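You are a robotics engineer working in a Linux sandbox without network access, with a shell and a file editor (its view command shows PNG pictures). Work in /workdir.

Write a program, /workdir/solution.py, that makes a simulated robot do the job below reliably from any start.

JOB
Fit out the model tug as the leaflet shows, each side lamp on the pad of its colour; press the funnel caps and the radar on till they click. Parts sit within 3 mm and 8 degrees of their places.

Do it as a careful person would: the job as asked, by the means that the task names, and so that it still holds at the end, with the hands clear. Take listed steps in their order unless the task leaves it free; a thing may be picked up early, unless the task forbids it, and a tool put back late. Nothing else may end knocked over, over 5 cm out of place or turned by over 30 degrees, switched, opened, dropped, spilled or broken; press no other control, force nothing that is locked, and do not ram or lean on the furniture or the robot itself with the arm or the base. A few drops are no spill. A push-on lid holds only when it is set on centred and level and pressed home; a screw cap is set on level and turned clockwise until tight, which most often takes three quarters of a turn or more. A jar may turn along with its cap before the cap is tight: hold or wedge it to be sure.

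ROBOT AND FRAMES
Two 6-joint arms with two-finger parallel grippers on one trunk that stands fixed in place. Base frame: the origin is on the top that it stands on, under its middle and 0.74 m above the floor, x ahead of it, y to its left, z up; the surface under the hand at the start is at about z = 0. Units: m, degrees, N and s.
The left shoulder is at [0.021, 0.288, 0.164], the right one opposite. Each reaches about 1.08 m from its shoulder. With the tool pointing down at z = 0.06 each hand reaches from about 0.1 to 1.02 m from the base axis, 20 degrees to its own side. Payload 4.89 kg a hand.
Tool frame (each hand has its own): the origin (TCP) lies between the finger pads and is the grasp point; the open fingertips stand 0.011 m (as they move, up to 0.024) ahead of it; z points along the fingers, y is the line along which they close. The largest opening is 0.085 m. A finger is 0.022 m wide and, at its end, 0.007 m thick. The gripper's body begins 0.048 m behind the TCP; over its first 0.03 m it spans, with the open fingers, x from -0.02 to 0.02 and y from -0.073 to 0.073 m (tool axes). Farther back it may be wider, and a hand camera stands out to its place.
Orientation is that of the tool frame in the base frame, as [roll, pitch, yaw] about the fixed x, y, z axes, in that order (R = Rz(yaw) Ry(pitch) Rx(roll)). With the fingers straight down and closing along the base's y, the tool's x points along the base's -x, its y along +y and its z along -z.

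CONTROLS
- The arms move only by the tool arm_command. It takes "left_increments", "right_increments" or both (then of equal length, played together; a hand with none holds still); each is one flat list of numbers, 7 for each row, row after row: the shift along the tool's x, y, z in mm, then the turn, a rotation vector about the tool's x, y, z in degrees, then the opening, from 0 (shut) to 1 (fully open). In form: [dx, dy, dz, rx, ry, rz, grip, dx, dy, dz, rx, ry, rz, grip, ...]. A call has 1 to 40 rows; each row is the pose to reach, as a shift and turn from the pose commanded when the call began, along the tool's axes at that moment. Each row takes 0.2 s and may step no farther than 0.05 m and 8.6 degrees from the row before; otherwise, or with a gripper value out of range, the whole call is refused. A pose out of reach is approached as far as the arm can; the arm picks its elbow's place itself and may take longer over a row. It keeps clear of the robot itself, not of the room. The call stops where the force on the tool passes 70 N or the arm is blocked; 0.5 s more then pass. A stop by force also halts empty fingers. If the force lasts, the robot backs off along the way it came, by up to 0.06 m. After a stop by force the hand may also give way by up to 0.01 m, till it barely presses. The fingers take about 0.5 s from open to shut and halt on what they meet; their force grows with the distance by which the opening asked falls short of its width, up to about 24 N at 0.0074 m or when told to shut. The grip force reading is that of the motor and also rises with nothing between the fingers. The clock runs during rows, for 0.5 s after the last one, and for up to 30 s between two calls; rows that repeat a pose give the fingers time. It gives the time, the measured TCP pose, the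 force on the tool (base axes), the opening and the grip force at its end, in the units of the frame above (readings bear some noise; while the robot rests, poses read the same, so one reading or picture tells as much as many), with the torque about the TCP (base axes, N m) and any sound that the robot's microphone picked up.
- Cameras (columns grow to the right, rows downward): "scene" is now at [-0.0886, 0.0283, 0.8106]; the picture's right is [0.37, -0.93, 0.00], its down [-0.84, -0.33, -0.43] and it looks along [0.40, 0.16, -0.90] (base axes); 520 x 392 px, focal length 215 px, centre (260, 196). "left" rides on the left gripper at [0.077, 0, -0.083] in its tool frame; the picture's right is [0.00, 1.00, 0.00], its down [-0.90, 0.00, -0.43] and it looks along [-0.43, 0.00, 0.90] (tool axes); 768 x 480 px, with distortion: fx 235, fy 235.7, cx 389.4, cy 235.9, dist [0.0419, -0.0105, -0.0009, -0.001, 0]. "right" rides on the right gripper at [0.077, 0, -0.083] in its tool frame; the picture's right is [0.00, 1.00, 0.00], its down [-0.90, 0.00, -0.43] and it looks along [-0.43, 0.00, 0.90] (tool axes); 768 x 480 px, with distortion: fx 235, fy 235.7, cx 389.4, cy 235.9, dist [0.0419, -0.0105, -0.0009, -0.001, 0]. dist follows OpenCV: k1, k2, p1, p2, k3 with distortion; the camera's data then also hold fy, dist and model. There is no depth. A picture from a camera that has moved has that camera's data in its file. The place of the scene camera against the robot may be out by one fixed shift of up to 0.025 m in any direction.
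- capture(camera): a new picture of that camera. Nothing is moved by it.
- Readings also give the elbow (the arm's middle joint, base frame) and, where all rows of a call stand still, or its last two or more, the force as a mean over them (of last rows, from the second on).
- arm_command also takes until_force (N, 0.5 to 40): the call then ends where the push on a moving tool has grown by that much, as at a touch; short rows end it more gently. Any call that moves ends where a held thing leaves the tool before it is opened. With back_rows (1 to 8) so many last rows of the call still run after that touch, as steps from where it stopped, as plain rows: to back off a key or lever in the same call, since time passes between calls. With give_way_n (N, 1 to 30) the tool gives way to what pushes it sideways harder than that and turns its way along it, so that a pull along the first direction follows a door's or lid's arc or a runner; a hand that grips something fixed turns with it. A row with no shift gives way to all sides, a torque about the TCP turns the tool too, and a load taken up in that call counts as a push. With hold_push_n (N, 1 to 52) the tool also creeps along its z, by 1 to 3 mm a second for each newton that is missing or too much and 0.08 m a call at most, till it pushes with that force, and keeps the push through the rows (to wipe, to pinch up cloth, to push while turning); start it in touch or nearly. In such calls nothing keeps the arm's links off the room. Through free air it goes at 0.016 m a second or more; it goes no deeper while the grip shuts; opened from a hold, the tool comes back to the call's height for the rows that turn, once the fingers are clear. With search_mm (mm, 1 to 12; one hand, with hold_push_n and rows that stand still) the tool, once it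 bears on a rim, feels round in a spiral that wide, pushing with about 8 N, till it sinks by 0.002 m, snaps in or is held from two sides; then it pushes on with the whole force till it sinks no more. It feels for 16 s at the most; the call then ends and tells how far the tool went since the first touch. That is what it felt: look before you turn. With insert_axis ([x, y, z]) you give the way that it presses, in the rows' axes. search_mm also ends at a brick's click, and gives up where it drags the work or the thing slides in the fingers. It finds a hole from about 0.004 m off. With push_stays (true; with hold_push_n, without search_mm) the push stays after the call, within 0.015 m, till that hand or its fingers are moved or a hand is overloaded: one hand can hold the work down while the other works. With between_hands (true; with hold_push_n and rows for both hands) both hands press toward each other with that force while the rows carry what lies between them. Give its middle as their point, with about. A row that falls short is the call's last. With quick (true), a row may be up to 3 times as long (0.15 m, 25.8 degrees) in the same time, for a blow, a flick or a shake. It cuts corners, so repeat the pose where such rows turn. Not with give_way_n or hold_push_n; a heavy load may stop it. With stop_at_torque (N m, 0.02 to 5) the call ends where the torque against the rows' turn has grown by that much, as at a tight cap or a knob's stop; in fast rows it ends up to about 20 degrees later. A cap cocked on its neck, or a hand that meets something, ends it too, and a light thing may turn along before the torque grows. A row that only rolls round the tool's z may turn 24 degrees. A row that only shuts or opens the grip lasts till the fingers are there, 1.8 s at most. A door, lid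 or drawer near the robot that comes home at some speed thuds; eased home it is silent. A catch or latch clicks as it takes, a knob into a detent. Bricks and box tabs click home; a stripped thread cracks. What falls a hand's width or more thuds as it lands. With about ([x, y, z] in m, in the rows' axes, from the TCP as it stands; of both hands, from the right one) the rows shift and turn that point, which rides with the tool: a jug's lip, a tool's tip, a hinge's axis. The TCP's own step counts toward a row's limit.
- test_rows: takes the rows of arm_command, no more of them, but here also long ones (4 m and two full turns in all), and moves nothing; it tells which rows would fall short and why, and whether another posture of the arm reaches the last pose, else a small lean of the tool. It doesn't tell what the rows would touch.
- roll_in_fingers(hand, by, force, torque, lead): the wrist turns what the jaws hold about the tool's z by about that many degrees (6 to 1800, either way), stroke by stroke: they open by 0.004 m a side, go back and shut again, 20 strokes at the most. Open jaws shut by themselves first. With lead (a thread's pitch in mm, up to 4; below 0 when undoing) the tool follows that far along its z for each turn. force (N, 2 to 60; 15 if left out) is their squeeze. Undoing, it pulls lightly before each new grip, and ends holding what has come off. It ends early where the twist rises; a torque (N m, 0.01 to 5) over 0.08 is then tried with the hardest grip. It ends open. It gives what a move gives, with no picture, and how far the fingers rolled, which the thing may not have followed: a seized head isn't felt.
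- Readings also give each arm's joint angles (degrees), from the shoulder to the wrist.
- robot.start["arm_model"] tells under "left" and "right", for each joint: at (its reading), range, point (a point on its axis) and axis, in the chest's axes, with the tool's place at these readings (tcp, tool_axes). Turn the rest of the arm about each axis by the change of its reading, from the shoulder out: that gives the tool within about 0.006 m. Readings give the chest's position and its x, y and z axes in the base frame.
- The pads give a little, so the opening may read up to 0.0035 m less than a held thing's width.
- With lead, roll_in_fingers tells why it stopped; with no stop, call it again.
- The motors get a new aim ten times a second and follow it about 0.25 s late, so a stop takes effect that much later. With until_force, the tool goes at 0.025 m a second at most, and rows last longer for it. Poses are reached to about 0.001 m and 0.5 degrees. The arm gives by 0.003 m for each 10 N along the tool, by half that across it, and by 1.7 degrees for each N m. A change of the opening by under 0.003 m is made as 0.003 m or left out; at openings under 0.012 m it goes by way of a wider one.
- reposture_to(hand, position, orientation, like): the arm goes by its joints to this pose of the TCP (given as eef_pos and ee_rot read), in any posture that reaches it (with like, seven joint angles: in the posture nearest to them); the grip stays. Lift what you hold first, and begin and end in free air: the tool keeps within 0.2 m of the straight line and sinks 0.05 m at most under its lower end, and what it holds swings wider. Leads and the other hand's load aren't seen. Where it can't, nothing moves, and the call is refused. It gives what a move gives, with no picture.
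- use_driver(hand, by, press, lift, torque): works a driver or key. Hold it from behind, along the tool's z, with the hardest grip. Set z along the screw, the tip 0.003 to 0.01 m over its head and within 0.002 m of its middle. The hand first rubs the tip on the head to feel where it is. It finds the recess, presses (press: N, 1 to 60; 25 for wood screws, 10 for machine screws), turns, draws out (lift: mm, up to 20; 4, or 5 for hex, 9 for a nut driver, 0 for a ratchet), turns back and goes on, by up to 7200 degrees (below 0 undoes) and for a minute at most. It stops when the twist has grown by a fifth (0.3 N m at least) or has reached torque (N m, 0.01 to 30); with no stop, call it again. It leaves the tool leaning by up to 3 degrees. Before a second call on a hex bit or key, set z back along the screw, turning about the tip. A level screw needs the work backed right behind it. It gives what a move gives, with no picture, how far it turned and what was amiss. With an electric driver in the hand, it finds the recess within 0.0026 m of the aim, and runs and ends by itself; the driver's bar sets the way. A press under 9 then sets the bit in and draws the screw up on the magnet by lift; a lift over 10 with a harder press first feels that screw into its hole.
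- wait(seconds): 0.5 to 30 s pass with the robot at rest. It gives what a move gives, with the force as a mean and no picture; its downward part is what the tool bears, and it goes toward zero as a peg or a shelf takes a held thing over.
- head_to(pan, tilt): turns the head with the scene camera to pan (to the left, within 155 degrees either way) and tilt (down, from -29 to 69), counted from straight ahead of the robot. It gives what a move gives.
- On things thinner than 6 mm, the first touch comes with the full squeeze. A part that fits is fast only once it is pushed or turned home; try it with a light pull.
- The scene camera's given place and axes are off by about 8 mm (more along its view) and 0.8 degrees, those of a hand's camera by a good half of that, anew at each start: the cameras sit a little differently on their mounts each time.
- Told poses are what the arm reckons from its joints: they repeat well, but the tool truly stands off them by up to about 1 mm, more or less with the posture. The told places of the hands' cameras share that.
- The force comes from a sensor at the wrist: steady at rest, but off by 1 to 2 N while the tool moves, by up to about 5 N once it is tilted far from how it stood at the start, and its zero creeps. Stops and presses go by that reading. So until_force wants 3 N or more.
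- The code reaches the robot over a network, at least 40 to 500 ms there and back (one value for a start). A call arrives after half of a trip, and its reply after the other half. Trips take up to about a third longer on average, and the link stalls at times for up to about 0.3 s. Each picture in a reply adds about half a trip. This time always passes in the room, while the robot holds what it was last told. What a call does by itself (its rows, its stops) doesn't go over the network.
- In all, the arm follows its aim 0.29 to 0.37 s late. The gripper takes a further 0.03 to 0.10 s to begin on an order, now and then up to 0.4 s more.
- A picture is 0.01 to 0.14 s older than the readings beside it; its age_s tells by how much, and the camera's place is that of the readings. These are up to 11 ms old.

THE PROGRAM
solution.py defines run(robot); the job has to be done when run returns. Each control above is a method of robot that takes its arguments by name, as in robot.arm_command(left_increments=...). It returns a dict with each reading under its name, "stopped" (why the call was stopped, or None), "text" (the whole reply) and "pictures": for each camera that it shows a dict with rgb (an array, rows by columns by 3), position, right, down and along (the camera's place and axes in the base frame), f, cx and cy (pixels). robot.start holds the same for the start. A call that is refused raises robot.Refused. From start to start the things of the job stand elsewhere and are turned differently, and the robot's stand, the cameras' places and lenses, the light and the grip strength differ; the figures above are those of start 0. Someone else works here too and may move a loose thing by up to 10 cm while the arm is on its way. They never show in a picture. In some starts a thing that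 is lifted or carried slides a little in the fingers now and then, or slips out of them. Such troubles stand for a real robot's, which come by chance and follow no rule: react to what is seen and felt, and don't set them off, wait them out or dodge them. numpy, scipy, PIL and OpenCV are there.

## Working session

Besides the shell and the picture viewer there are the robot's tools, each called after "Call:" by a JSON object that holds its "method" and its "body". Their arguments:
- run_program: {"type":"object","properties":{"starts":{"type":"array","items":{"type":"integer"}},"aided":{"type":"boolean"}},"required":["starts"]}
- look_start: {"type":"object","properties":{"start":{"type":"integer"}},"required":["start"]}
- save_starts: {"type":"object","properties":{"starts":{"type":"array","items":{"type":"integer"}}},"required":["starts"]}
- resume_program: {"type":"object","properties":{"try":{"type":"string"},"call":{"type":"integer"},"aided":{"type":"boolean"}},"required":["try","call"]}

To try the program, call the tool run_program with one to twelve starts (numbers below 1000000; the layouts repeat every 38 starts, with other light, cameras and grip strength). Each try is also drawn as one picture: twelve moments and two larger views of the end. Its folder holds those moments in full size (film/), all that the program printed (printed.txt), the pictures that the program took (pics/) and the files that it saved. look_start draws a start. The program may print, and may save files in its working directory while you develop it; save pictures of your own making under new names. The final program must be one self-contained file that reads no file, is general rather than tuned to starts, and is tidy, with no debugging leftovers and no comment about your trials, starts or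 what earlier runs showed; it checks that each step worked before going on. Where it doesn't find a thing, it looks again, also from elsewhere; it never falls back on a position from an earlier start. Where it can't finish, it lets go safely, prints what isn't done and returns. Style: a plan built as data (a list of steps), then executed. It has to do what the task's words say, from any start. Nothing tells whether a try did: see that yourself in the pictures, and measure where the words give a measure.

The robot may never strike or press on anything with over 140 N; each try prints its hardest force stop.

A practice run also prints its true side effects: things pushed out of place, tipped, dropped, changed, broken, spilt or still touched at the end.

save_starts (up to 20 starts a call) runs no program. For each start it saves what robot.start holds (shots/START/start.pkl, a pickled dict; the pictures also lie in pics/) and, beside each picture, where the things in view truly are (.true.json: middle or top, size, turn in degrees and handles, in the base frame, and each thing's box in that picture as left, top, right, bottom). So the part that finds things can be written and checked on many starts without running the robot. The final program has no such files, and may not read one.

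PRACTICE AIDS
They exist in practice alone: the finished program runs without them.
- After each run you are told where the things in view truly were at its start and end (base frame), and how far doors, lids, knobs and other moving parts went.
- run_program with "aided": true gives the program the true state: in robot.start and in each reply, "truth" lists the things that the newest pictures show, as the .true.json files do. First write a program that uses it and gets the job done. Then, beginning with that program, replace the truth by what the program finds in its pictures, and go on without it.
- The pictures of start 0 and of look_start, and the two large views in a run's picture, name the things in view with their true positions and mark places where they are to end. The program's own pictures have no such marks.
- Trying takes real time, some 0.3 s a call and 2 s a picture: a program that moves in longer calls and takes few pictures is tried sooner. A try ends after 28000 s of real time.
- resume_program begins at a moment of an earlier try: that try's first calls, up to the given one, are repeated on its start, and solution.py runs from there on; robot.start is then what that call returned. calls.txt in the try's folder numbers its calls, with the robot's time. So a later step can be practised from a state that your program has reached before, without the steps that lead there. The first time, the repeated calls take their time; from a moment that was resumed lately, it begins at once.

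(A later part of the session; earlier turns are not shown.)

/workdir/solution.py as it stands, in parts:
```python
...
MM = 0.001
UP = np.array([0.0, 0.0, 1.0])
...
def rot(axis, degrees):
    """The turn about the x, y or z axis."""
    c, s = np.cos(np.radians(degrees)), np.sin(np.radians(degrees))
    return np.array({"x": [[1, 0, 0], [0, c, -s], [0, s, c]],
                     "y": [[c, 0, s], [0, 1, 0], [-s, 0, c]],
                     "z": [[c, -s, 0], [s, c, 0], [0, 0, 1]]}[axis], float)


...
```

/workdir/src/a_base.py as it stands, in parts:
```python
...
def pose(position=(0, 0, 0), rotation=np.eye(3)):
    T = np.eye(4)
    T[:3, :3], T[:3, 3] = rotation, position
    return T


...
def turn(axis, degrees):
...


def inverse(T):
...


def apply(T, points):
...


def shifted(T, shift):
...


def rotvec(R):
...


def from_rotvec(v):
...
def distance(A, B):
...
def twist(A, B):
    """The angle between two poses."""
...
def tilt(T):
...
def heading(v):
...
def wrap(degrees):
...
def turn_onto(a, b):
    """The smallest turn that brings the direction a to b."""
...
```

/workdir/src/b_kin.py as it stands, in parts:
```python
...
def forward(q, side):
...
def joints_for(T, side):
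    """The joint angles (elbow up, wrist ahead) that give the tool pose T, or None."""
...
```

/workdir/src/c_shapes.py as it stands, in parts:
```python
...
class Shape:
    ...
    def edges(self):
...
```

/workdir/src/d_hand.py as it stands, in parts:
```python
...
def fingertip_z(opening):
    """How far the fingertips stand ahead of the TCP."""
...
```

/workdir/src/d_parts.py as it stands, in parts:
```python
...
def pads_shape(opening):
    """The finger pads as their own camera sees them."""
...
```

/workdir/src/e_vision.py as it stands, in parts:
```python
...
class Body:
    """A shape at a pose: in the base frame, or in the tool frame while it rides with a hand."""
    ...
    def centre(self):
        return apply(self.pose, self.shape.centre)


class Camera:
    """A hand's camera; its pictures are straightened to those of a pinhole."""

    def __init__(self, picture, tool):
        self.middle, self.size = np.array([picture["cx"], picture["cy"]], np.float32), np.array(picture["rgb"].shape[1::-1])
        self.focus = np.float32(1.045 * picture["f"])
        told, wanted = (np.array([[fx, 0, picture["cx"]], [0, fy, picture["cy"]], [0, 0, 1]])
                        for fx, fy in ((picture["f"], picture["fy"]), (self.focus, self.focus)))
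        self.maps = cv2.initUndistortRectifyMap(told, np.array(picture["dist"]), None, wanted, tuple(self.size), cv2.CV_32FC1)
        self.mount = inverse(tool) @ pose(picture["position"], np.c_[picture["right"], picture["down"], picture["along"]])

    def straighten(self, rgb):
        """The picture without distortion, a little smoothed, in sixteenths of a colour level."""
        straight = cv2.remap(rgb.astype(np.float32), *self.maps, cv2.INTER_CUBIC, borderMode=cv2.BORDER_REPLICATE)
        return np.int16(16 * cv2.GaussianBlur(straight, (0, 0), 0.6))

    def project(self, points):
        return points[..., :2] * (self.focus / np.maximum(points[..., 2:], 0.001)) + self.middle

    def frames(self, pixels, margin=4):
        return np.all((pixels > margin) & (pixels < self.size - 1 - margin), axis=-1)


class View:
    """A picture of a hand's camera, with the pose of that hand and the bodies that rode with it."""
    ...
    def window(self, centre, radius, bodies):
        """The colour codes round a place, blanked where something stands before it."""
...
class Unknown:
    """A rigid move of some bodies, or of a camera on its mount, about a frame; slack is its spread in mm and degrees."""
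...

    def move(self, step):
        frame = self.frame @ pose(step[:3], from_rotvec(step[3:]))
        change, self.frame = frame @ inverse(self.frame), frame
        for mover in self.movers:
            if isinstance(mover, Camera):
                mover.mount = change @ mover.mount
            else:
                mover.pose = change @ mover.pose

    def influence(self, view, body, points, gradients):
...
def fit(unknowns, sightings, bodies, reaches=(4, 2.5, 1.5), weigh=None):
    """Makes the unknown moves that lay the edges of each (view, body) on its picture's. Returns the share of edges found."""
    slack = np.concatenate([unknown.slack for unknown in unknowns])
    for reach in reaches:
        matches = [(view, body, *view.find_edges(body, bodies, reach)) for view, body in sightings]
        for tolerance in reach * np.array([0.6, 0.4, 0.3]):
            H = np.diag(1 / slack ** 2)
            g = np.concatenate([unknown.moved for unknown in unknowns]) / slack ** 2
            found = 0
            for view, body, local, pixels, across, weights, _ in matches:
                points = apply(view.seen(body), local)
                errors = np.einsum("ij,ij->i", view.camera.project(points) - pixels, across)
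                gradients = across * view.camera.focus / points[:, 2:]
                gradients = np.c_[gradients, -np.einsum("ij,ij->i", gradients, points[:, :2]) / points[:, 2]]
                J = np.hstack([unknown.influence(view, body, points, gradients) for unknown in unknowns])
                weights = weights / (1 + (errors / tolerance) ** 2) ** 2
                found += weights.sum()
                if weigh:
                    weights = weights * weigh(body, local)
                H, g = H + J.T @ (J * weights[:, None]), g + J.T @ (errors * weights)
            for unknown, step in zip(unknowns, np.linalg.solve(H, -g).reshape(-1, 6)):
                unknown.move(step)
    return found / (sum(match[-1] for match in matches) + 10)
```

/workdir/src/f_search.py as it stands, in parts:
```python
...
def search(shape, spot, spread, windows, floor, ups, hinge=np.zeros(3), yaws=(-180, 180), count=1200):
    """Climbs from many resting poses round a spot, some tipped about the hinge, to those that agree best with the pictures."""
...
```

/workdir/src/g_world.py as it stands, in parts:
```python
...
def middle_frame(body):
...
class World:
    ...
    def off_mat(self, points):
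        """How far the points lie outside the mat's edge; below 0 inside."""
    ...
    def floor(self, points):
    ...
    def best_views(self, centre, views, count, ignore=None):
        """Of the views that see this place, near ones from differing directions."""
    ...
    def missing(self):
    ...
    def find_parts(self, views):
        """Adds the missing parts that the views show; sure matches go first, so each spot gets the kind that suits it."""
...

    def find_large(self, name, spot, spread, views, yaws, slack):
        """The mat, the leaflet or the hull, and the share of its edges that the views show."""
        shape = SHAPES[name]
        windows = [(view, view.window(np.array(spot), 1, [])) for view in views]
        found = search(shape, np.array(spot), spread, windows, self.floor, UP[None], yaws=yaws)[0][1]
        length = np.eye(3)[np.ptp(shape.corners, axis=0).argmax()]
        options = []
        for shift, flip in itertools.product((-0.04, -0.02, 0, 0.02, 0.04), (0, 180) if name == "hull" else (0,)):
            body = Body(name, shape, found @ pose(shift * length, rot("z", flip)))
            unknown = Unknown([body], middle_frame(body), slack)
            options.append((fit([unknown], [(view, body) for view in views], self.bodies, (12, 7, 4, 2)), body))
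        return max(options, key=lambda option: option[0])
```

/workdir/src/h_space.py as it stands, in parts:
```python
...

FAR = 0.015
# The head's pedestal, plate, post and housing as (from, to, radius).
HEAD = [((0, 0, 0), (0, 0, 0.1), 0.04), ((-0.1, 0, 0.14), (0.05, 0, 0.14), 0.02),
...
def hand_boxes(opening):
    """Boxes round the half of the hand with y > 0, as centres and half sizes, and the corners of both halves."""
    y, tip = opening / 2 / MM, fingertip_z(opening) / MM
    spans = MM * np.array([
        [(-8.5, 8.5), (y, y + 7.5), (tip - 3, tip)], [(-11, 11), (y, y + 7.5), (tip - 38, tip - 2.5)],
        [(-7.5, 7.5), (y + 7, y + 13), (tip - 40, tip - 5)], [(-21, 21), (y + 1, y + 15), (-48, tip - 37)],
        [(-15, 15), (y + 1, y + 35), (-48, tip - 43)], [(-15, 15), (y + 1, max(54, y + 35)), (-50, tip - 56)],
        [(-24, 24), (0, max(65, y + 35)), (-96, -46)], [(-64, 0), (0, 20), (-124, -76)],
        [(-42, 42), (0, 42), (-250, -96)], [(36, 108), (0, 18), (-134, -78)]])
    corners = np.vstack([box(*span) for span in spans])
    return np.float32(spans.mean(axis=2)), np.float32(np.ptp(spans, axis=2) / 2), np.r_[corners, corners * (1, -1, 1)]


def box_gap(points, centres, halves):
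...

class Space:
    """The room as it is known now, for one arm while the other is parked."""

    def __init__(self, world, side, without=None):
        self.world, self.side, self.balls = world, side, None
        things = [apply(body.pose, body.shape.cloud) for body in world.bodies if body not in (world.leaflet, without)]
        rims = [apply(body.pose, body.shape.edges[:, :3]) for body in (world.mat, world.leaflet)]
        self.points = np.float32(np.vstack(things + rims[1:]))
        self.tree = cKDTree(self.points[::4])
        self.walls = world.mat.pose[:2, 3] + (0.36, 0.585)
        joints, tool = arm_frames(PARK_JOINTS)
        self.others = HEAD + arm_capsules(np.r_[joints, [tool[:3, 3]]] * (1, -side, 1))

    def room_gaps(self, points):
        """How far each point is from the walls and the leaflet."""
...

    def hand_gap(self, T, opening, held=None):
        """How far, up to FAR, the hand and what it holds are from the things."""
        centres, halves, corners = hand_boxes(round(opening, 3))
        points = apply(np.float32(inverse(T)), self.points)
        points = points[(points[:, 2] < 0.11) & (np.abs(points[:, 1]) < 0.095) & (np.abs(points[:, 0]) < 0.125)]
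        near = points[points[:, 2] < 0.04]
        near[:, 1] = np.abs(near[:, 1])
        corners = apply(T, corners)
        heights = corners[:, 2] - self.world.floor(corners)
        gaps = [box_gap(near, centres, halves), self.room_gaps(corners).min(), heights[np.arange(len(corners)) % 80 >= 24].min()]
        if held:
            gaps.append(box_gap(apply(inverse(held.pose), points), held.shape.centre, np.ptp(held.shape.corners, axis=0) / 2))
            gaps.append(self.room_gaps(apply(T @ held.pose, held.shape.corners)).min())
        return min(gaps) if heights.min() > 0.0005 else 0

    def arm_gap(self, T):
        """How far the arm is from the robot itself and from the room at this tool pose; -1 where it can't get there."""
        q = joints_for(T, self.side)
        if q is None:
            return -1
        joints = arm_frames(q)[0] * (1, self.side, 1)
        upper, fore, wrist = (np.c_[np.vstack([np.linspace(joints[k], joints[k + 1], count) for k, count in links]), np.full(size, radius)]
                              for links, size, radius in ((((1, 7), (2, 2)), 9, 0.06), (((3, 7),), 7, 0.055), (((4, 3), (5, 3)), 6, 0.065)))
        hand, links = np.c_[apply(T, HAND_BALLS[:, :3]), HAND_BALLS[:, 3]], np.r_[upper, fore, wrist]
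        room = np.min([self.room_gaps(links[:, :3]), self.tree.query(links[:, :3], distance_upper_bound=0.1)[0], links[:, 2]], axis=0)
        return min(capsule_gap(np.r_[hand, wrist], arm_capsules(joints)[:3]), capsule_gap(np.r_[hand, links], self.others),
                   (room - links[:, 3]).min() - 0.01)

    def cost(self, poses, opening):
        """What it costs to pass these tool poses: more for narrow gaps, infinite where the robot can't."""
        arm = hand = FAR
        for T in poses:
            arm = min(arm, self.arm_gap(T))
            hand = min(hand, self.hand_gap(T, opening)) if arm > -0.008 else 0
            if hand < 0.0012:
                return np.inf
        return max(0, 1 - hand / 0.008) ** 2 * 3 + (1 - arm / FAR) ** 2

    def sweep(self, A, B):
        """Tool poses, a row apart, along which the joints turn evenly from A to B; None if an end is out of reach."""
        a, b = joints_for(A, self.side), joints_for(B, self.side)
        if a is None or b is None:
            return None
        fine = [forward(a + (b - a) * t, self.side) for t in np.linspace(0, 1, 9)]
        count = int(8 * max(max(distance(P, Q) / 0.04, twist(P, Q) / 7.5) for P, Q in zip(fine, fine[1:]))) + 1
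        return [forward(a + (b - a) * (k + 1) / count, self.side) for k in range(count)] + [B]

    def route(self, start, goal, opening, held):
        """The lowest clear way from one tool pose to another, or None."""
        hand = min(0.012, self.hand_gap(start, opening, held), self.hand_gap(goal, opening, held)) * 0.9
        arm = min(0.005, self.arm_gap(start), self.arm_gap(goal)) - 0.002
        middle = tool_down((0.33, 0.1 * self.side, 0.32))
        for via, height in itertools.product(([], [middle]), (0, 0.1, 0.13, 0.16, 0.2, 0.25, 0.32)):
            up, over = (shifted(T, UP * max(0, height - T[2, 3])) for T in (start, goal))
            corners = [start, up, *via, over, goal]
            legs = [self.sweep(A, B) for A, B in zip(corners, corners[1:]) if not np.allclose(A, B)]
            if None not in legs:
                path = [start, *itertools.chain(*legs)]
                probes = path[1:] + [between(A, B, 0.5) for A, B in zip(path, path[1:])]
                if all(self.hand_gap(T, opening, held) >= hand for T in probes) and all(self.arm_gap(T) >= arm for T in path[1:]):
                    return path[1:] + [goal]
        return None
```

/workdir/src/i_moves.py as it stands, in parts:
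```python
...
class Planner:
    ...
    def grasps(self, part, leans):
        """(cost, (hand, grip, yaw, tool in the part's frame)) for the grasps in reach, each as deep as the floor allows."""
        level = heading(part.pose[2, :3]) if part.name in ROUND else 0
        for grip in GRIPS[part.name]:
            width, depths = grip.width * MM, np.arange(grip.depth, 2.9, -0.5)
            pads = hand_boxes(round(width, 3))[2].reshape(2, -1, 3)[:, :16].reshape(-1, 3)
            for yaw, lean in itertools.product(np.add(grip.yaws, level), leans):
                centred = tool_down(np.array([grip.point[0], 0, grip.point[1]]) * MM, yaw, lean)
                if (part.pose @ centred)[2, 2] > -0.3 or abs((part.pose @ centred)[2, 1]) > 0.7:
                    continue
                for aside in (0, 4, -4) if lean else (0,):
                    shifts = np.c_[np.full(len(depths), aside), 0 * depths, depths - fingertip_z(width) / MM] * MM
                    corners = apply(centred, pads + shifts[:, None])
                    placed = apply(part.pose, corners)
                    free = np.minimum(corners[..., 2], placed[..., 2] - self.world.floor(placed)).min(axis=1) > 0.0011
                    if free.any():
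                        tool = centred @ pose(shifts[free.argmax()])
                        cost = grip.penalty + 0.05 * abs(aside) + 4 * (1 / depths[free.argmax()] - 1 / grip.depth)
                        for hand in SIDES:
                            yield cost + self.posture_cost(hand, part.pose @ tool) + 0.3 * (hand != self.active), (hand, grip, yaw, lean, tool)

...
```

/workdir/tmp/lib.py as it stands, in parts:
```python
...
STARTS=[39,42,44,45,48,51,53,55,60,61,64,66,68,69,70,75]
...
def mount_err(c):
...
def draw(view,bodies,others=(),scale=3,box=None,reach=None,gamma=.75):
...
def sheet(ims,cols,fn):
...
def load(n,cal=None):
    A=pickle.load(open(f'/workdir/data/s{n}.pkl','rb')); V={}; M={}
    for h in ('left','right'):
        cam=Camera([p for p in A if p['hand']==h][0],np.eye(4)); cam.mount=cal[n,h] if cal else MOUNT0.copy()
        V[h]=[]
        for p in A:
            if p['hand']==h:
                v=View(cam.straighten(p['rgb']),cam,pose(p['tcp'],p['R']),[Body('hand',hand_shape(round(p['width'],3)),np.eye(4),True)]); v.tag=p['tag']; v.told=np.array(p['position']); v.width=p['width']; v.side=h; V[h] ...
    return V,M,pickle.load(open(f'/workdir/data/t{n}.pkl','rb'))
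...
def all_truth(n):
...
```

```bash
cd /workdir; export OMP_NUM_THREADS=1; python - <<'E'
s=open('src/h_space.py').read()
i=s.index('    def sweep(self'); j=s.index('    def route(')
s=s[:i]+s[j:]
s=s.replace('class Space:','''def sweep(A, B, side):
    """Tool poses, a row apart, along which the joints turn evenly from A to B; None if an end is out of reach."""
    a, b = joints_for(A, side), joints_for(B, side)
    if a is None or b is None:
        return None
    fine = [forward(a + (b - a) * t, side) for t in np.linspace(0, 1, 9)]
    count = int(8 * max(max(distance(P, Q) / 0.04, twist(P, Q) / 7.5) for P, Q in zip(fine, fine[1:]))) + 1
    return [forward(a + (b - a) * (k + 1) / count, side) for k in range(count)] + [B]


class Space:''').replace('self.sweep(A, B)','sweep(A, B, self.side)')
s=s.replace('''        self.world, self.side, self.balls = world, side, None
''','''        self.world, self.side = world, side
''').replace('''        rims = [apply(body.pose, body.shape.edges[:, :3]) for body in (world.mat, world.leaflet)]
        self.points = np.float32(np.vstack(things + rims[1:]))
''','''        self.points = np.float32(np.vstack([*things, apply(world.leaflet.pose, world.leaflet.shape.edges[:, :3])]))
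''')
i=s.index('    def hand_gap('); j=s.index('    def arm_gap(')
s=s[:i]+'''    def hand_gap(self, T, opening, held=None, grazing=False):
        """How far, up to FAR, the hand and what it holds are from the things. Grazing fingers may come close to the floor."""
        centres, halves, corners = hand_boxes(round(opening, 3))
        points = apply(np.float32(inverse(T)), self.points)
        points = points[(points[:, 2] < 0.11) & (np.abs(points[:, 1]) < 0.095) & (np.abs(points[:, 0]) < 0.125)]
        near = points[points[:, 2] < 0.04]
        near[:, 1] = np.abs(near[:, 1])
        gap, corners = box_gap(near, centres, halves), apply(T, corners)
        if held:
            gap = min(gap, box_gap(apply(inverse(held.pose), points), held.shape.centre, np.ptp(held.shape.corners, axis=0) / 2))
            corners = np.r_[corners, apply(T @ held.pose, held.shape.corners)]
        heights = corners[:, 2] - self.world.floor(corners)
        heights[:FINGER_CORNERS] *= 10 if grazing else 1
        return min(gap, self.room_gaps(corners).min(), heights.min())

'''+s[j:]
s=s.replace("self.hand_gap(T, opening)) if arm","self.hand_gap(T, opening, grazing=True)) if arm")
s=s.replace('''    corners = np.vstack([box(*span) for span in spans])
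''','''    corners = np.vstack([np.array(box(*span)) * (1, side, 1) for span in spans for side in (1, -1)])
''').replace("np.r_[corners, corners * (1, -1, 1)]","corners").replace("FAR = 0.015\n","FAR, FINGER_CORNERS = 0.015, 48\n")
open('src/h_space.py','w').write(s)
s=open('src/i_moves.py').read()
s=s.replace("[2].reshape(2, -1, 3)[:, :16].reshape(-1, 3)","[2][:FINGER_CORNERS]")
open('src/i_moves.py','w').write(s)

s=open('src/g_world.py').read()
i=s.index('    def find_large(')
s=s[:i]+'''    def find_large(self, name, spot, spread, views, yaws, slack):
        """The share of the edges of the mat, the leaflet or the hull that the views show, and that thing."""
        shape = SHAPES[name]
        windows = [(view, view.window(np.array(spot), 1, [])) for view in views]
        found = search(shape, np.array(spot), spread, windows, self.floor, UP[None], yaws=yaws)[0][1]
        length = np.eye(3)[np.ptp(shape.corners, axis=0).argmax()]
        options = []
        for shift, flip in itertools.product((-0.04, -0.02, 0, 0.02, 0.04), (0, 180) if name == "hull" else (0,)):
            body = Body(name, shape, found @ pose(shift * length, rot("z", flip)))
            unknown = Unknown([body], middle_frame(body), slack)
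            options.append((fit([unknown], [(view, body) for view in views], [], (12, 7, 4, 2)), body))
        return max(options, key=lambda option: option[0])

    def find_room(self, views):
        """Finds the mat, the leaflet behind it and the hull. Returns whether all three show well."""
        self.mat = None
        mat, self.mat = self.find_large("mat", (0.32, 0, 0), 0.06, views, (-15, 15), (10, 10, 0.02, 0.002, 0.002, 3))
        leaflet, self.leaflet = self.find_large("leaflet", apply(self.mat.pose, (0.27, 0, 0)), 0.03, views, (-15, 15), (10, 10, 0.1, 0.02, 0.3, 3))
        hull, self.hull = self.find_large("hull", self.mat.centre - (0.05, 0, 0), 0.08, views, (-180, 180), (10, 10, 2, 2, 2, 5))
        print('room', round(mat, 2), round(leaflet, 2), round(hull, 2))  #dev
        return min(mat, leaflet, hull) > 0.07

    def level_height(self, body):
        """The height of the floor if the body can only stand level on it, else None."""
        if tilt(body.pose) > 12:
            return None
        feet = apply(body.pose, body.shape.corners[body.shape.corners[:, 2] < MM])
        if self.off_mat(feet.mean(axis=0)) < -0.002 - 0.06 * body.shape.radius:
            return MAT_HEIGHT
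        return 0.0 if self.off_mat(feet).min() > 0.002 and self.off_mat(body.centre) > 0.5 * body.shape.radius else None

    def unknown(self, body, slack, riders=()):
        """The moves open to a body and what it carries; one that stands level is first set level on its floor."""
        unknown, height = Unknown([body, *riders], middle_frame(body), slack), self.level_height(body)
        if height is not None and body.pose[2, 3] < height + 0.004:
            level = pose((*body.pose[:2, 3], height), turn_onto(body.pose[:3, 2], UP) @ body.pose[:3, :3])
            change = level @ inverse(body.pose)
            for mover in unknown.movers:
                mover.pose = change @ mover.pose
            unknown = Unknown(unknown.movers, middle_frame(body), (*slack[:2], 0.02, 0.02, 0.02, slack[5]))
        return unknown

    def calibrate(self, views, pads):
        """Fits the cameras' mounts and the things' poses to each other; pads are sightings of each hand's own pads."""
        cameras = [Unknown([view.camera], view.camera.mount, (3, 3, 3, 0.6, 0.6, 0.6)) for view, _ in pads]
        things = [self.unknown(body, (2, 2, 2, 3, 3, 3)) for body in (self.hull, *self.loose)]
        things.append(Unknown([self.mat], self.mat.pose, (3, 3, 0.02, 0.002, 0.002, 1)))
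        sightings = [(view, body) for body in self.loose for view in self.best_views(body.centre, views, 6, body)]
        sightings += [(view, body) for body in (self.mat, self.hull) for view in views]
        fit(cameras + things, sightings + pads, self.bodies, (2, 1.5) if self.loose else (6, 4, 2.5, 1.5),
            lambda body, points: 8 if body.rides else 0.3 if body is self.mat else 1)


def aim_at_pads(views, opening):
    """Moves a camera on its mount till it sees its own pads where they are. Returns that sighting."""
    camera, told, options = views[0].camera, views[0].camera.mount, []
    mean = View(np.int16(sum(view.image / np.float32(len(views)) for view in views)), camera, np.eye(4), [])
    pads = Body("pads", pads_shape(opening), np.eye(4), rides=True)
    for shift in itertools.product((-6, 0, 6), (-6, 0, 6), (-21, -14, -7, 0, 7, 14, 21)):
        camera.mount = told @ pose(np.array(shift) * MM)
        share = fit([Unknown([camera], camera.mount, (4, 4, 4, 0.1, 0.1, 0.1))], [(mean, pads)], [], (8, 4, 2))
        options.append((share, camera.mount))
    camera.mount = max(options, key=lambda option: option[0])[1]
    return mean, pads
'''
open('src/g_world.py','w').write(s)
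E
cat > tmp/det3.py <<'E'
exec(open('tmp/lib.py').read())
cal=pickle.load(open('tmp/cal.pkl','rb'))
for n in map(int,sys.argv[1:]):
    V,M,TT=load(n); t=TT[0]; W=World(); views=[v for h in V for v in V[h] if v.tag=='cal']; over=[V[h][0] for h in V]; t0=time.time()
    err=lambda:' '.join(str(np.r_[(d:=inverse(cal[n,h])@V[h][0].camera.mount)[:3,3]*1000,np.degrees(rotvec(d[:3,:3]))].round(1)) for h in V)
    he=lambda:f"hull {((W.hull.centre-t['centre'])*1000).round(1)} {wrap(heading(W.hull.pose[:3,0])-t['yaw']):.1f} {tilt(W.hull.pose):.1f}/{t['tilt']}"
    W.find_room(over); print(n,he())
    pads=[aim_at_pads([v for v in V[h] if v.tag=='cal'],V[h][1].width) for h in V]; print('  pads',err(),round(time.time()-t0))
    W.find_room(over+views[::2]); W.calibrate(views,pads); print('  cal1',err(),round(time.time()-t0))
    W.find_parts(views); W.calibrate(views,pads); print('  cal2',err(),round(time.time()-t0),he(),W.missing(),flush=True)
    pickle.dump([(b.name,b.pose) for b in (W.mat,W.leaflet,W.hull,*W.loose)],open(f'tmp/w/all{n}.pkl','wb'))
E
python tmp/det3.py 39 44 > tmp/a.txt & python tmp/det3.py 61 68; wait; cat tmp/a.txt
```

```text
room 0.09 0.22 0.16
61 hull [  5.8 -16.3   0.9] 179.0 5.7/7
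  pads [ 0.4 -0.6  0.5 -0.3 -0.1  0.1] [ 0.1 -0.3  0.2 -0.1 -0.1 -0. ] 3
room 0.08 0.35 0.23
  cal1 [-0.1 -0.1  0.3 -0.   0.  -0. ] [ 0.1 -0.1  0.1 -0.  -0.1  0. ] 6
  cal2 [-0.1 -0.1  0.3 -0.   0.  -0. ] [ 0.1 -0.1  0.1 -0.  -0.   0. ] 24 hull [-0.   0.1  0. ] -0.0 6.8/7 []
room 0.12 0.32 0.25
68 hull [ 3.2 -1.4  3.9] -0.5 3.4/1
  pads [ 0.2  0.   0.3 -0.  -0.1  0. ] [-0.3 -0.4  0.4 -0.2  0.1 -0.1] 3
room 0.19 0.35 0.25
  cal1 [ 0.   0.2  0.2  0.1 -0.  -0. ] [-0.1  0.1  0.3  0.   0.  -0.1] 6
  cal2 [-0.   0.1  0.1  0.   0.  -0. ] [-0.   0.1  0.2  0.   0.  -0. ] 23 hull [-0.9  0.1  1.5] -0.0 0.0/1 []
room 0.16 0.35 0.23
39 hull [-3.6  1.1  4.6] -1.2 4.5/0
  pads [-0.3  0.7 -0.6  0.2  0.1 -0.1] [ 0.2  2.4 -5.4 -0.1 -0.   0.3] 3
room 0.1 0.25 0.13
  cal1 [-0.2 -0.1  0.4 -0.   0.1  0. ] [ 0.6  2.2 -3.8  0.3  0.   0.7] 5
  cal2 [-0.1 -0.   0.3 -0.   0.  -0. ] [ 0.4  1.9 -3.1  0.3  0.1  0.6] 27 hull [ 3.1 -2.4 -0.5] -0.6 0.0/0 []
room 0.21 0.29 0.23
44 hull [ 0.9 -7.3 -2.5] -0.5 1.0/3
  pads [ 0.6  0.2 -0.1  0.1 -0.3  0.1] [ 0.1  0.1 -0.1  0.  -0.1 -0.1] 2
room 0.19 0.27 0.2
  cal1 [ 0.1  0.1 -0.1  0.1 -0.  -0. ] [-0.  -0.  -0.1 -0.  -0.  -0.1] 5
  cal2 [ 0.1 -0.  -0.1 -0.  -0.   0. ] [ 0. -0. -0. -0. -0. -0.] 23 hull [3.6 0.2 1.5] 0.5 0.0/3 []
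```

```bash
cd /workdir; export OMP_NUM_THREADS=1; cat > tmp/t.py <<'E'
exec(open('tmp/lib.py').read())
for n in STARTS:
    P=pickle.load(open(f'tmp/w/{n}.pkl','rb')); W=World(); W.mat,W.leaflet,W.hull=[Body(k,SHAPES[k],T) for k,T in zip(('mat','leaflet','hull'),P)]
    t=all_truth(n)[0]; F=apply(W.hull.pose,np.array(box((-135,135),(-45,45),(0,)))*MM)
    print(n,t['tilt'],round(tilt(W.hull.pose),1),'yaw',t['yaw'],'centre',round(W.off_mat(W.hull.pose[:3,3])*1000),'corners',(W.off_mat(F)*1000).round(),'z',(F[:,2]*1000).round(1))
E
python tmp/t.py; cat > tmp/t2.py <<'E'
exec(open('tmp/lib.py').read())
cal=pickle.load(open('tmp/cal.pkl','rb')); ims=[]
for n,h in ((39,'right'),(39,'left')):
    V,M,TT=load(n); m,p=aim_at_pads([v for v in V[h] if v.tag=='cal'],V[h][1].width)
    for k in range(2):
        print(fit([Unknown([m.camera],m.camera.mount,(4,4,4,.1,.1,.1))],[(m,p)],[],(2,1.5)),mount_err(m.camera)); ims.append(draw(m,[p],scale=2.5,box=(200,250,580,420),gamma=.6,reach=2)); m.camera.mount=cal[n,h]
sheet(ims,2,'tmp/o.png')
E
python tmp/t2.py
```

```text
39 0 0.3 yaw 105.0 centre -21 corners [-97.  -9. -32.  55.] z [7.2 6.8 8.1 7.7]
42 0 0.6 yaw -90.0 centre -71 corners [ -26. -116.  -26. -116.] z [7.3 8.3 7.1 8. ]
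44 3 3.0 yaw 123.0 centre -17 corners [-128.  -53.   20.   95.] z [12.5  8.4  5.3  1.2]
45 0 0.2 yaw -91.0 centre -70 corners [ -25. -115.  -25. -115.] z [7.1 7.4 7.2 7.6]
48 4 3.7 yaw -118.0 centre 1 corners [ -23. -102.  104.   25.] z [ 8.1 13.1 -0.5  4.6]
51 0 0.4 yaw -90.0 centre -71 corners [ -26. -116.  -26. -115.] z [7.8 8.5 7.8 8.5]
53 6 7.1 yaw -69.0 centre -9 corners [  82.   -2.  -17. -100.] z [-1.7  9.   7.4 18.1]
55 0 1.0 yaw 89.0 centre -39 corners [-81.   9. -86.   3.] z [8.1 6.5 8.1 6.5]
60 0 0.3 yaw -90.0 centre -70 corners [ -25. -115.  -25. -115.] z [7.8 7.3 8.  7.5]
61 7 6.8 yaw 91.0 centre 10 corners [-36.  53. -32.  57.] z [10.3 -0.3 10.  -0.6]
64 0 0.2 yaw -91.0 centre -70 corners [ -25. -115.  -25. -115.] z [7.7 8.1 7.7 8. ]
66 0 0.1 yaw -86.0 centre -25 corners [ 28. -61.  11. -79.] z [7.6 7.5 7.2 7.1]
68 1 0.8 yaw 172.0 centre -68 corners [-72. -85.  59.  72.] z [8.4 7.8 4.8 4.3]
69 2 1.7 yaw 131.0 centre -34 corners [-125.  -87.   20.   88.] z [10.   7.8  5.5  3.3]
70 0 0.8 yaw -90.0 centre -71 corners [ -26. -116.  -26. -116.] z [7.1 8.4 7.9 9.2]
75 0 0.8 yaw -90.0 centre -71 corners [ -26. -116.  -26. -116.] z [7.  8.3 6.6 7.9]
0.20917544673314273 [-3.57  5.29 -3.49  0.03  0.03 -0.03]
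0.35502840714235695 [-3.88  3.11  1.56  0.15  0.06 -0.29]
0.36360163743348894 [-0.72 -2.27 15.68 -0.06  0.03  0.1 ]
0.40204112587969093 [-0.51 -2.56 15.89 -0.24 -0.03  0.2 ]
```

View /workdir/tmp/o.png

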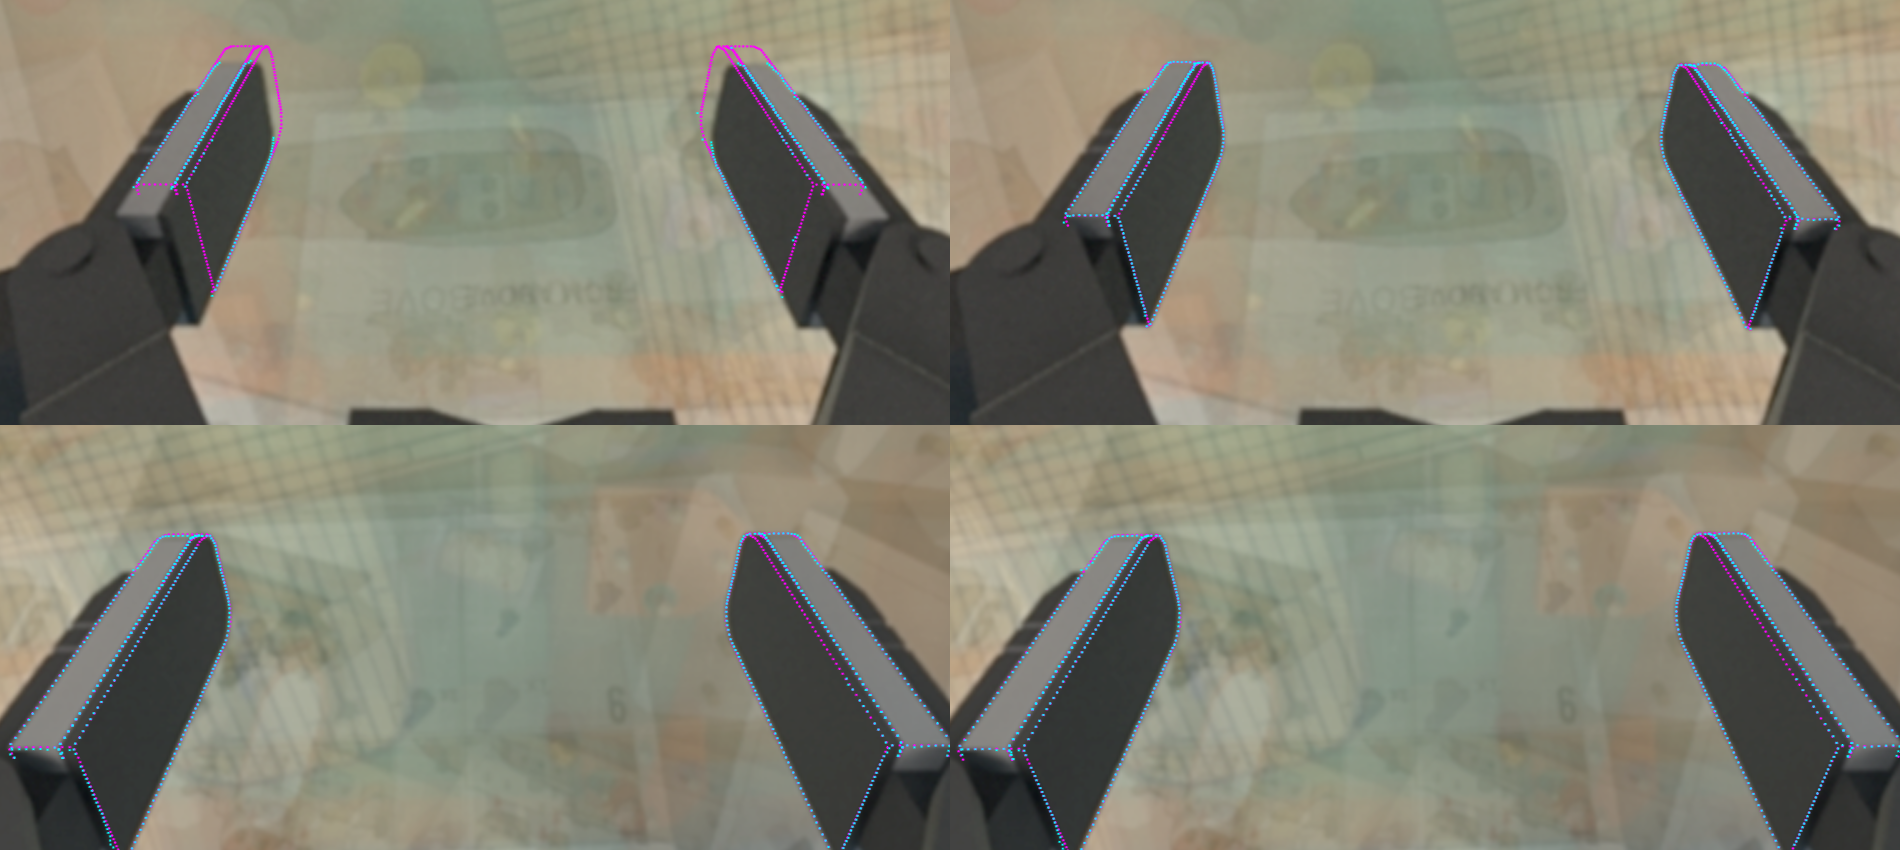

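```bash
cd /workdir; export OMP_NUM_THREADS=1; python - <<'E'
s=open('src/g_world.py').read()
i=s.index('    camera, told, options = views[0]')
s=s[:i]+'''    camera = views[0].camera
    mean = View(np.int16(sum(view.image / np.float32(len(views)) for view in views)), camera, np.eye(4), [])
    pads = Body("pads", pads_shape(opening), np.eye(4), rides=True)
    wide = list(itertools.product((-12, -8, -4, 0, 4, 8), (-6, 0, 6), (-12, -6, 0, 6, 12, 18)))
    for shifts in (wide, [(0, 0, z) for z in range(-10, 11, 2)]):
        first, options = camera.mount, []
        for shift in shifts:
            camera.mount = shifted(first, np.array(shift) * MM)
            share = fit([Unknown([camera], camera.mount, (4, 4, 4, 0.1, 0.1, 0.1))], [(mean, pads)], [], (8, 4, 2))
            options.append((share, camera.mount))
        camera.mount = max(options, key=lambda option: option[0])[1]
    return mean, pads
'''
i=s.index('        if tilt(body.pose) > 12:'); j=s.index('    def unknown(')
s=s[:i]+'''        outside = self.off_mat(apply(body.pose, body.shape.corners[body.shape.corners[:, 2] < MM]))
        clear_of_mat = self.off_mat(apply(body.pose, body.shape.cloud)).min() > 0.001
        return None if tilt(body.pose) > 12 else MAT_HEIGHT if outside.max() < 0.001 else 0.0 if clear_of_mat else None

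'''+s[j:]
s=s.replace("[], (12, 7, 4, 2)), body))","[], (12, 7, 4)), body))").replace("hull) > 0.07","hull) > 0.12")
open('src/g_world.py','w').write(s)
E
python tmp/det3.py 39 44 45 48 51 53 55 60 > tmp/a.txt & python tmp/det3.py 42 61 64 66 68 69 70 75 > tmp/b.txt; wait; cat tmp/a.txt tmp/b.txt | grep -E "cal2" ; cat tmp/a.txt tmp/b.txt | grep room | tr '\n' ' '
```

```text
  cal2 [-0.1 -0.1  0.4 -0.1  0.1 -0. ] [-0.1  0.   0.2  0.   0.  -0. ] 23 hull [-1.2  6.  -1.3] 0.5 2.6/0 []
  cal2 [ 0.1 -0.  -0.  -0.  -0.   0. ] [ 0.  -0.  -0.  -0.  -0.  -0.1] 23 hull [1.  0.3 0.3] 0.4 2.8/3 []
  cal2 [-0.3 -0.2  0.3 -0.   0.1 -0.1] [-0.2  0.   0.1  0.   0.1 -0. ] 26 hull [ 0.  -0.5 -0.5] -0.3 0.0/0 []
  cal2 [ 0.  0. -0.  0. -0.  0.] [-0.1 -0.  -0.1 -0.   0.  -0. ] 27 hull [ -3.7 -10.3   0.4] -0.2 5.5/4 []
  cal2 [-0.   0.1  0.   0.   0.   0. ] [ 0.2 -0.1 -0.1 -0.1 -0.1  0.1] 25 hull [ 0.  -0.3 -0.5] -0.0 0.0/0 []
  cal2 [-0.1 -0.   0.3  0.   0.   0. ] [-0.   0.1  0.1  0.  -0.  -0. ] 23 hull [ 0.2 -0.1 -0.6] 0.4 6.4/6 []
  cal2 [ 0.1 -0.1  0.  -0.  -0.  -0. ] [ 0.  -0.1  0.1 -0.  -0.   0. ] 28 hull [ 0.3  0.3 -0.6] -0.2 0.4/0 []
  cal2 [-0.1  0.   0.1 -0.   0.  -0. ] [-0.  -0.1  0.1 -0.  -0.   0. ] 42 hull [-0.2  0.  -0.5] 0.0 0.0/0 []
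  cal2 [ 0.   0.1  0.4  0.  -0.   0. ] [ 0.  -0.1  0.1 -0.  -0.   0. ] 24 hull [-0.   0.1 -0.5] -0.0 0.0/0 []
  cal2 [-0.1 -0.1  0.3 -0.   0.  -0. ] [ 0.1 -0.1  0.1 -0.  -0.   0. ] 30 hull [-0.   0.1  0. ] -0.0 6.8/7 []
  cal2 [-0.   0.   0.3  0.  -0.  -0. ] [-0.1  0.   0.2  0.   0.  -0. ] 23 hull [ 0.1 -0.3 -0.5] 0.2 0.0/0 []
  cal2 [ 3.2  1.5  5.1  0.1 -0.4 -0.1] [-0. -0. -0. -0. -0. -0.] 33 hull [ 0.9  1.1 -1.8] -0.2 1.1/0 []
  cal2 [ 0.   0.1  0.1  0.  -0.  -0. ] [ 0.   0.1  0.2  0.  -0.  -0. ] 25 hull [-0.5  0.2 -0.2] -0.1 0.7/1 []
  cal2 [ 0.  -0.1  0.  -0.  -0.   0. ] [-0.  -0.1  0.  -0.   0.   0. ] 25 hull [0.1 0.3 0.3] -0.5 1.6/2 []
  cal2 [-0.3  0.   0.1 -0.   0.1 -0.1] [-0.1  0.1 -0.1  0.  -0.  -0.1] 32 hull [ 0.1 -0.1 -0.5] 0.1 0.0/0 []
  cal2 [ 0.1 -0.1  0.  -0.  -0.   0. ] [-0.2 -0.  -0.1  0.   0.1 -0. ] 26 hull [-0.2  0.1 -0.5] 0.0 0.0/0 []
room 0.22 0.43 0.34 room 0.22 0.38 0.21 room 0.28 0.42 0.32 room 0.3 0.44 0.34 room 0.14 0.37 0.29 room 0.22 0.42 0.26 room 0.21 0.36 0.33 room 0.27 0.43 0.19 room 0.18 0.25 0.3 room 0.29 0.49 0.32 room 0.17 0.36 0.28 room 0.25 0.4 0.3 room 0.14 0.4 0.23 room 0.26 0.55 0.33 room 0.18 0.33 0.34 room 0.22 0.47 0.29 room 0.16 0.21 0.3 room 0.23 0.33 0.28 room 0.15 0.31 0.25 room 0.25 0.58 0.25 room 0.22 0.33 0.38 room 0.25 0.47 0.27 room 0.22 0.34 0.3 room 0.1 0.43 0.19 room 0.16 0.43 0.34 room 0.31 0.53 0.35 room 0.17 0.39 0.31 room 0.28 0.43 0.31 room 0.22 0.35 0.24 room 0.21 0.39 0.3 room 0.19 0.43 0.31 room 0.25 0.42 0.32 
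```

```bash
cd /workdir; export OMP_NUM_THREADS=1; sed -i 's/(39,.right.),(39,.left.)/(66,"left"),/' tmp/t2.py; python tmp/t2.py
```

```text
0.1530313819318472 [-0.77 -0.92 15.59  0.15 -0.05 -0.15]
0.36234726562627323 [-3.3  -1.75 10.07  0.48 -0.17 -0.19]
```

View /workdir/tmp/o.png

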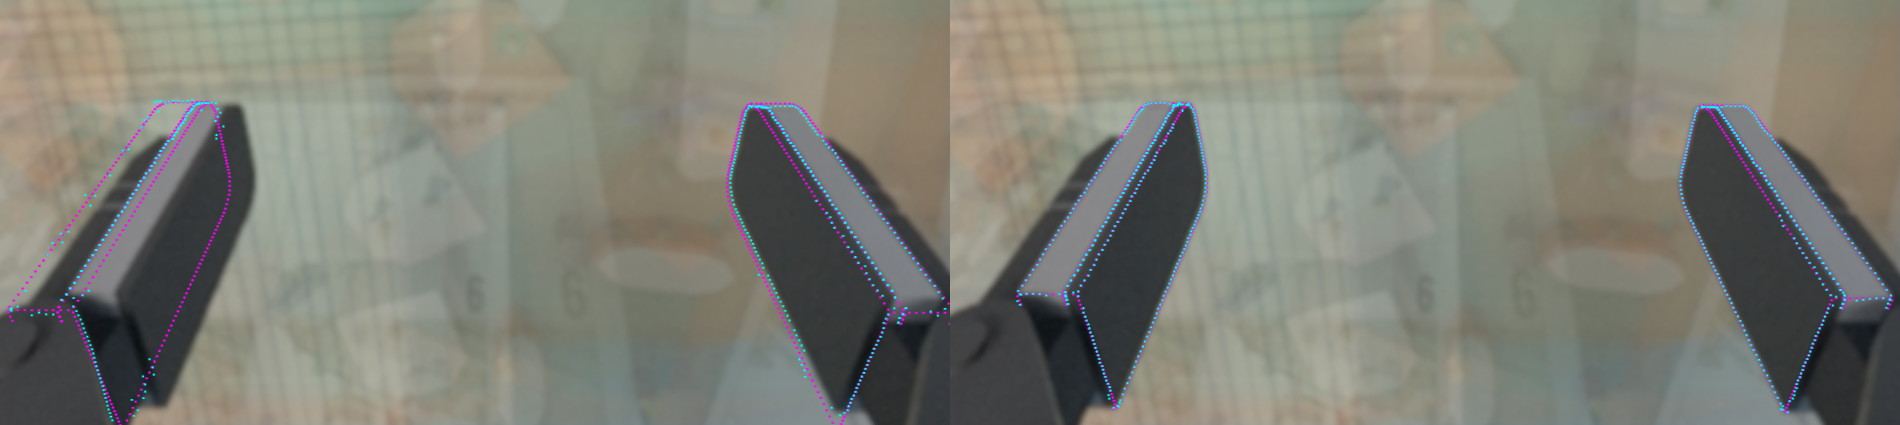

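```bash
cd /workdir; export OMP_NUM_THREADS=1; python - <<'E'
s=open('src/e_vision.py').read()
s=s.replace('''    """A hand's camera; its pictures are straightened to those of a pinhole."""''','''    """A hand's camera, with its pose in the tool frame; its pictures are straightened to those of a pinhole."""''')
s=s.replace('''            if isinstance(mover, Camera):
                mover.mount = change @ mover.mount
            else:
                mover.pose = change @ mover.pose
''','''            mover.pose = change @ mover.pose
''').replace('self.mount','self.pose').replace('camera.mount','camera.pose')
s=s.replace('''    def move(self, step):
        frame = self.frame @ pose(step[:3], from_rotvec(step[3:]))
''','''    def move_to(self, frame):
''').replace("unknown.move(step)","unknown.move_to(unknown.frame @ pose(step[:3], from_rotvec(step[3:])))")
s+='''

def fit_from(offsets, unknown, sightings, bodies, reaches):
    """Fits from each of these offsets of the unknown's frame and keeps the best. Returns its share of edges found."""
    first, options = unknown.frame, []
    for offset in offsets:
        unknown.start = first @ offset
        unknown.move_to(unknown.start)
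        options.append((fit([unknown], sightings, bodies, reaches), unknown.frame))
    share, unknown.start = max(options, key=lambda option: option[0])
    unknown.move_to(unknown.start)
    return share


def grid(xs=(0,), ys=(0,), zs=(0,)):
    return [pose(np.array(shift) * MM) for shift in itertools.product(xs, ys, zs)]


def aim_at_pads(views, opening):
    """Moves a camera on its mount till it sees its own pads where they are. Returns that sighting."""
    camera, pads = views[0].camera, Body("pads", pads_shape(opening), np.eye(4), rides=True)
    mean = View(np.int16(sum(view.image / np.float32(len(views)) for view in views)), camera, np.eye(4), [])
    grey = ndimage.gaussian_filter(mean.image.mean(axis=2), 1)
    patches = ndimage.label(grey < 0.6 * np.median(grey[-40:, 100:200]) + 0.4 * np.median(grey[:len(grey) // 2]))[0]
    rows, columns = np.nonzero(np.isin(patches, patches[-1][patches[-1] > 0]))
    aside = (columns - camera.middle[0]) / camera.focus
    tips = np.array([(columns[half & (rows == rows[half].min() + 1)].mean(), rows[half].min())
                     for half in (np.abs(aside - 0.5 * side) < 0.5 for side in (-1, 1))])
    between_tips = np.r_[tips.mean(axis=0) - camera.middle, camera.focus] * (opening + 0.002) / np.ptp(tips[:, 0])
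    camera.pose = shifted(camera.pose, (0.009, 0, fingertip_z(opening)) - apply(camera.pose, between_tips))
    unknown = Unknown([camera], pose(camera.pose[:3, 3]), (3, 3, 3, 0.1, 0.1, 0.1))
    fit_from(grid((-2, 0, 2), (0,), (-4, -2, 0, 2, 4)), unknown, [(mean, pads)], [], (6, 3, 2))
    return mean, pads
'''
open('src/e_vision.py','w').write(s)
s=open('src/g_world.py').read()
s=s[:s.index('\n\ndef aim_at_pads')].replace('camera.mount','camera.pose')
i=s.index('        found = search(shape, np.array(spot), spread'); j=s.index('    def find_room')
s=s[:i]+'''        body = Body(name, shape, search(shape, np.array(spot), spread, windows, self.floor, UP[None], yaws=yaws)[0][1])
        unknown, sightings = Unknown([body], middle_frame(body), slack), [(view, body) for view in views]
        length = "xs" if name == "hull" else "ys"
        flips = [np.eye(4), turn("z", 180)] if name == "hull" else [np.eye(4)]
        fit_from([T @ flip for T in grid(**{length: range(-40, 41, 20)}) for flip in flips], unknown, sightings, [], (12, 7, 4))
        return fit_from(grid(**{length: range(-15, 16, 5)}), unknown, sightings, [], (6, 4, 3)), body

'''+s[j:]
i=s.index('            level = pose('); j=s.index('        return unknown')
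s=s[:i]+'''            unknown = Unknown(unknown.movers, body.pose, (*slack[:2], 0.02, 0.02, 0.02, slack[5]))
            unknown.start = pose((*body.pose[:2, 3], height), turn_onto(body.pose[:3, 2], UP) @ body.pose[:3, :3])
            unknown.move_to(unknown.start)
'''+s[j:]
s=s.replace("hull) > 0.12","hull) > 0.07")
open('src/g_world.py','w').write(s)
E
sed -i 's/c\.mount/c.pose/; s/cam\.mount/cam.pose/' tmp/lib.py; sed -i 's/camera\.mount/camera.pose/' tmp/det3.py; sed -i 's/W.find_parts(views); W.calibrate(views,pads)/W.find_parts(views) if len(sys.argv)>30 else 0/; /pickle.dump/d' tmp/det3.py
python tmp/det3.py 39 44 45 48 51 53 55 60 > tmp/a.txt & python tmp/det3.py 42 61 64 66 68 69 70 75 > tmp/b.txt; wait; cat tmp/a.txt tmp/b.txt | grep -E "cal2" | cut -c1-125 ; cat tmp/a.txt tmp/b.txt | grep room | tr '\n' ' '
```

```text
  cal2 [-0.   0.   0.3  0.   0.   0. ] [-0.   0.2  0.1  0.1 -0.  -0. ] 7 hull [-0.1  0.9 -1.2] -0.1 0.5/0 ['deckhouse', 'roof
  cal2 [ 0.   0.  -0.1 -0.  -0.   0. ] [-0.  -0.  -0.1 -0.  -0.  -0.1] 7 hull [1.  0.2 0.3] 0.4 3.0/3 ['deckhouse', 'roof', '
  cal2 [ 0.1 -0.4  0.5 -0.2 -0.1 -0.1] [-0.3 -0.   0.1  0.   0.1 -0. ] 7 hull [ 0.  -0.5 -0.5] -0.4 0.0/0 ['deckhouse', 'roof
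  cal2 [ 0. -0.  0.  0. -0. -0.] [ 0.1 -0.1 -0.1 -0.  -0.1 -0. ] 7 hull [-0.4  0.4 -0.5] -0.1 3.6/4 ['deckhouse', 'roof', 'wh
  cal2 [-0.  0.  0.  0.  0.  0.] [ 0.1 -0.3 -0.  -0.2 -0.   0.1] 7 hull [ 0.1 -0.3 -0.5] -0.0 0.0/0 ['deckhouse', 'roof', 'wh
  cal2 [ 0.   0.1  0.3  0.1 -0.   0. ] [-0.1  0.2  0.   0.1  0.  -0.1] 6 hull [ 0.1 -0.1 -0.7] 0.3 6.5/6 ['deckhouse', 'roof'
  cal2 [ 0.2 -0.1  0.1 -0.  -0.1 -0. ] [ 0.1 -0.1  0.1 -0.  -0.   0. ] 6 hull [ 0.3  0.3 -0.6] -0.1 0.4/0 ['deckhouse', 'roof
  cal2 [-0.  -0.   0.1 -0.  -0.  -0. ] [ 0.1 -0.   0.1  0.  -0.   0. ] 7 hull [-0.2 -0.  -0.5] -0.0 0.0/0 ['deckhouse', 'roof
  cal2 [ 0.   0.1  0.4  0.  -0.   0. ] [-0.  -0.1  0.2 -0.   0.   0. ] 7 hull [ 0.   0.1 -0.5] -0.0 0.0/0 ['deckhouse', 'roof
  cal2 [-0.1 -0.1  0.3 -0.   0.  -0. ] [ 0.1 -0.1  0.1 -0.  -0.1  0. ] 6 hull [ 0.   0.1 -0. ] -0.0 6.8/7 ['deckhouse', 'roof
  cal2 [-0.  -0.   0.3 -0.  -0.  -0. ] [-0.   0.   0.2  0.  -0.  -0. ] 7 hull [ 0.1 -0.4 -0.5] 0.2 0.0/0 ['deckhouse', 'roof'
  cal2 [-0.2 -0.1  0.1 -0.1  0.1 -0.1] [-0.1  0.  -0.   0.   0.  -0. ] 6 hull [ 0.1  0.1 -0.7] -0.1 0.1/0 ['deckhouse', 'roof
  cal2 [-0.   0.2  0.2  0.1 -0.  -0. ] [ 0.1  0.1  0.2  0.1 -0.1 -0.1] 7 hull [-0.5  0.1 -0.4] -0.1 0.7/1 ['deckhouse', 'roof
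  cal2 [-0.1 -0.   0.   0.   0.   0. ] [ 0.  -0.1  0.  -0.1 -0.   0. ] 6 hull [0.1 0.3 0.2] -0.5 1.6/2 ['deckhouse', 'roof', 
  cal2 [-0.3 -0.1  0.2 -0.   0.1 -0.1] [-0.1  0.2 -0.2  0.1 -0.  -0.1] 7 hull [ 0.2 -0.1 -0.5] 0.1 0.0/0 ['deckhouse', 'roof'
  cal2 [ 0.  -0.2  0.1 -0.1 -0.   0. ] [-0.1 -0.1 -0.  -0.   0.1 -0. ] 7 hull [-0.1  0.1 -0.5] 0.0 0.0/0 ['deckhouse', 'roof'
room 0.2 0.42 0.3 room 0.17 0.32 0.3 room 0.25 0.39 0.28 room 0.24 0.34 0.25 room 0.15 0.36 0.27 room 0.17 0.31 0.27 room 0.18 0.34 0.31 room 0.21 0.33 0.24 room 0.18 0.21 0.27 room 0.22 0.41 0.29 room 0.14 0.34 0.28 room 0.2 0.33 0.25 room 0.13 0.34 0.24 room 0.2 0.43 0.28 room 0.16 0.27 0.3 room 0.19 0.41 0.21 room 0.17 0.2 0.29 room 0.19 0.32 0.24 room 0.13 0.29 0.21 room 0.22 0.5 0.28 room 0.19 0.36 0.35 room 0.21 0.37 0.27 room 0.19 0.36 0.26 room 0.21 0.45 0.24 room 0.16 0.38 0.31 room 0.26 0.47 0.31 room 0.17 0.36 0.32 room 0.21 0.32 0.29 room 0.2 0.38 0.23 room 0.16 0.31 0.25 room 0.17 0.42 0.33 room 0.21 0.34 0.29 
```

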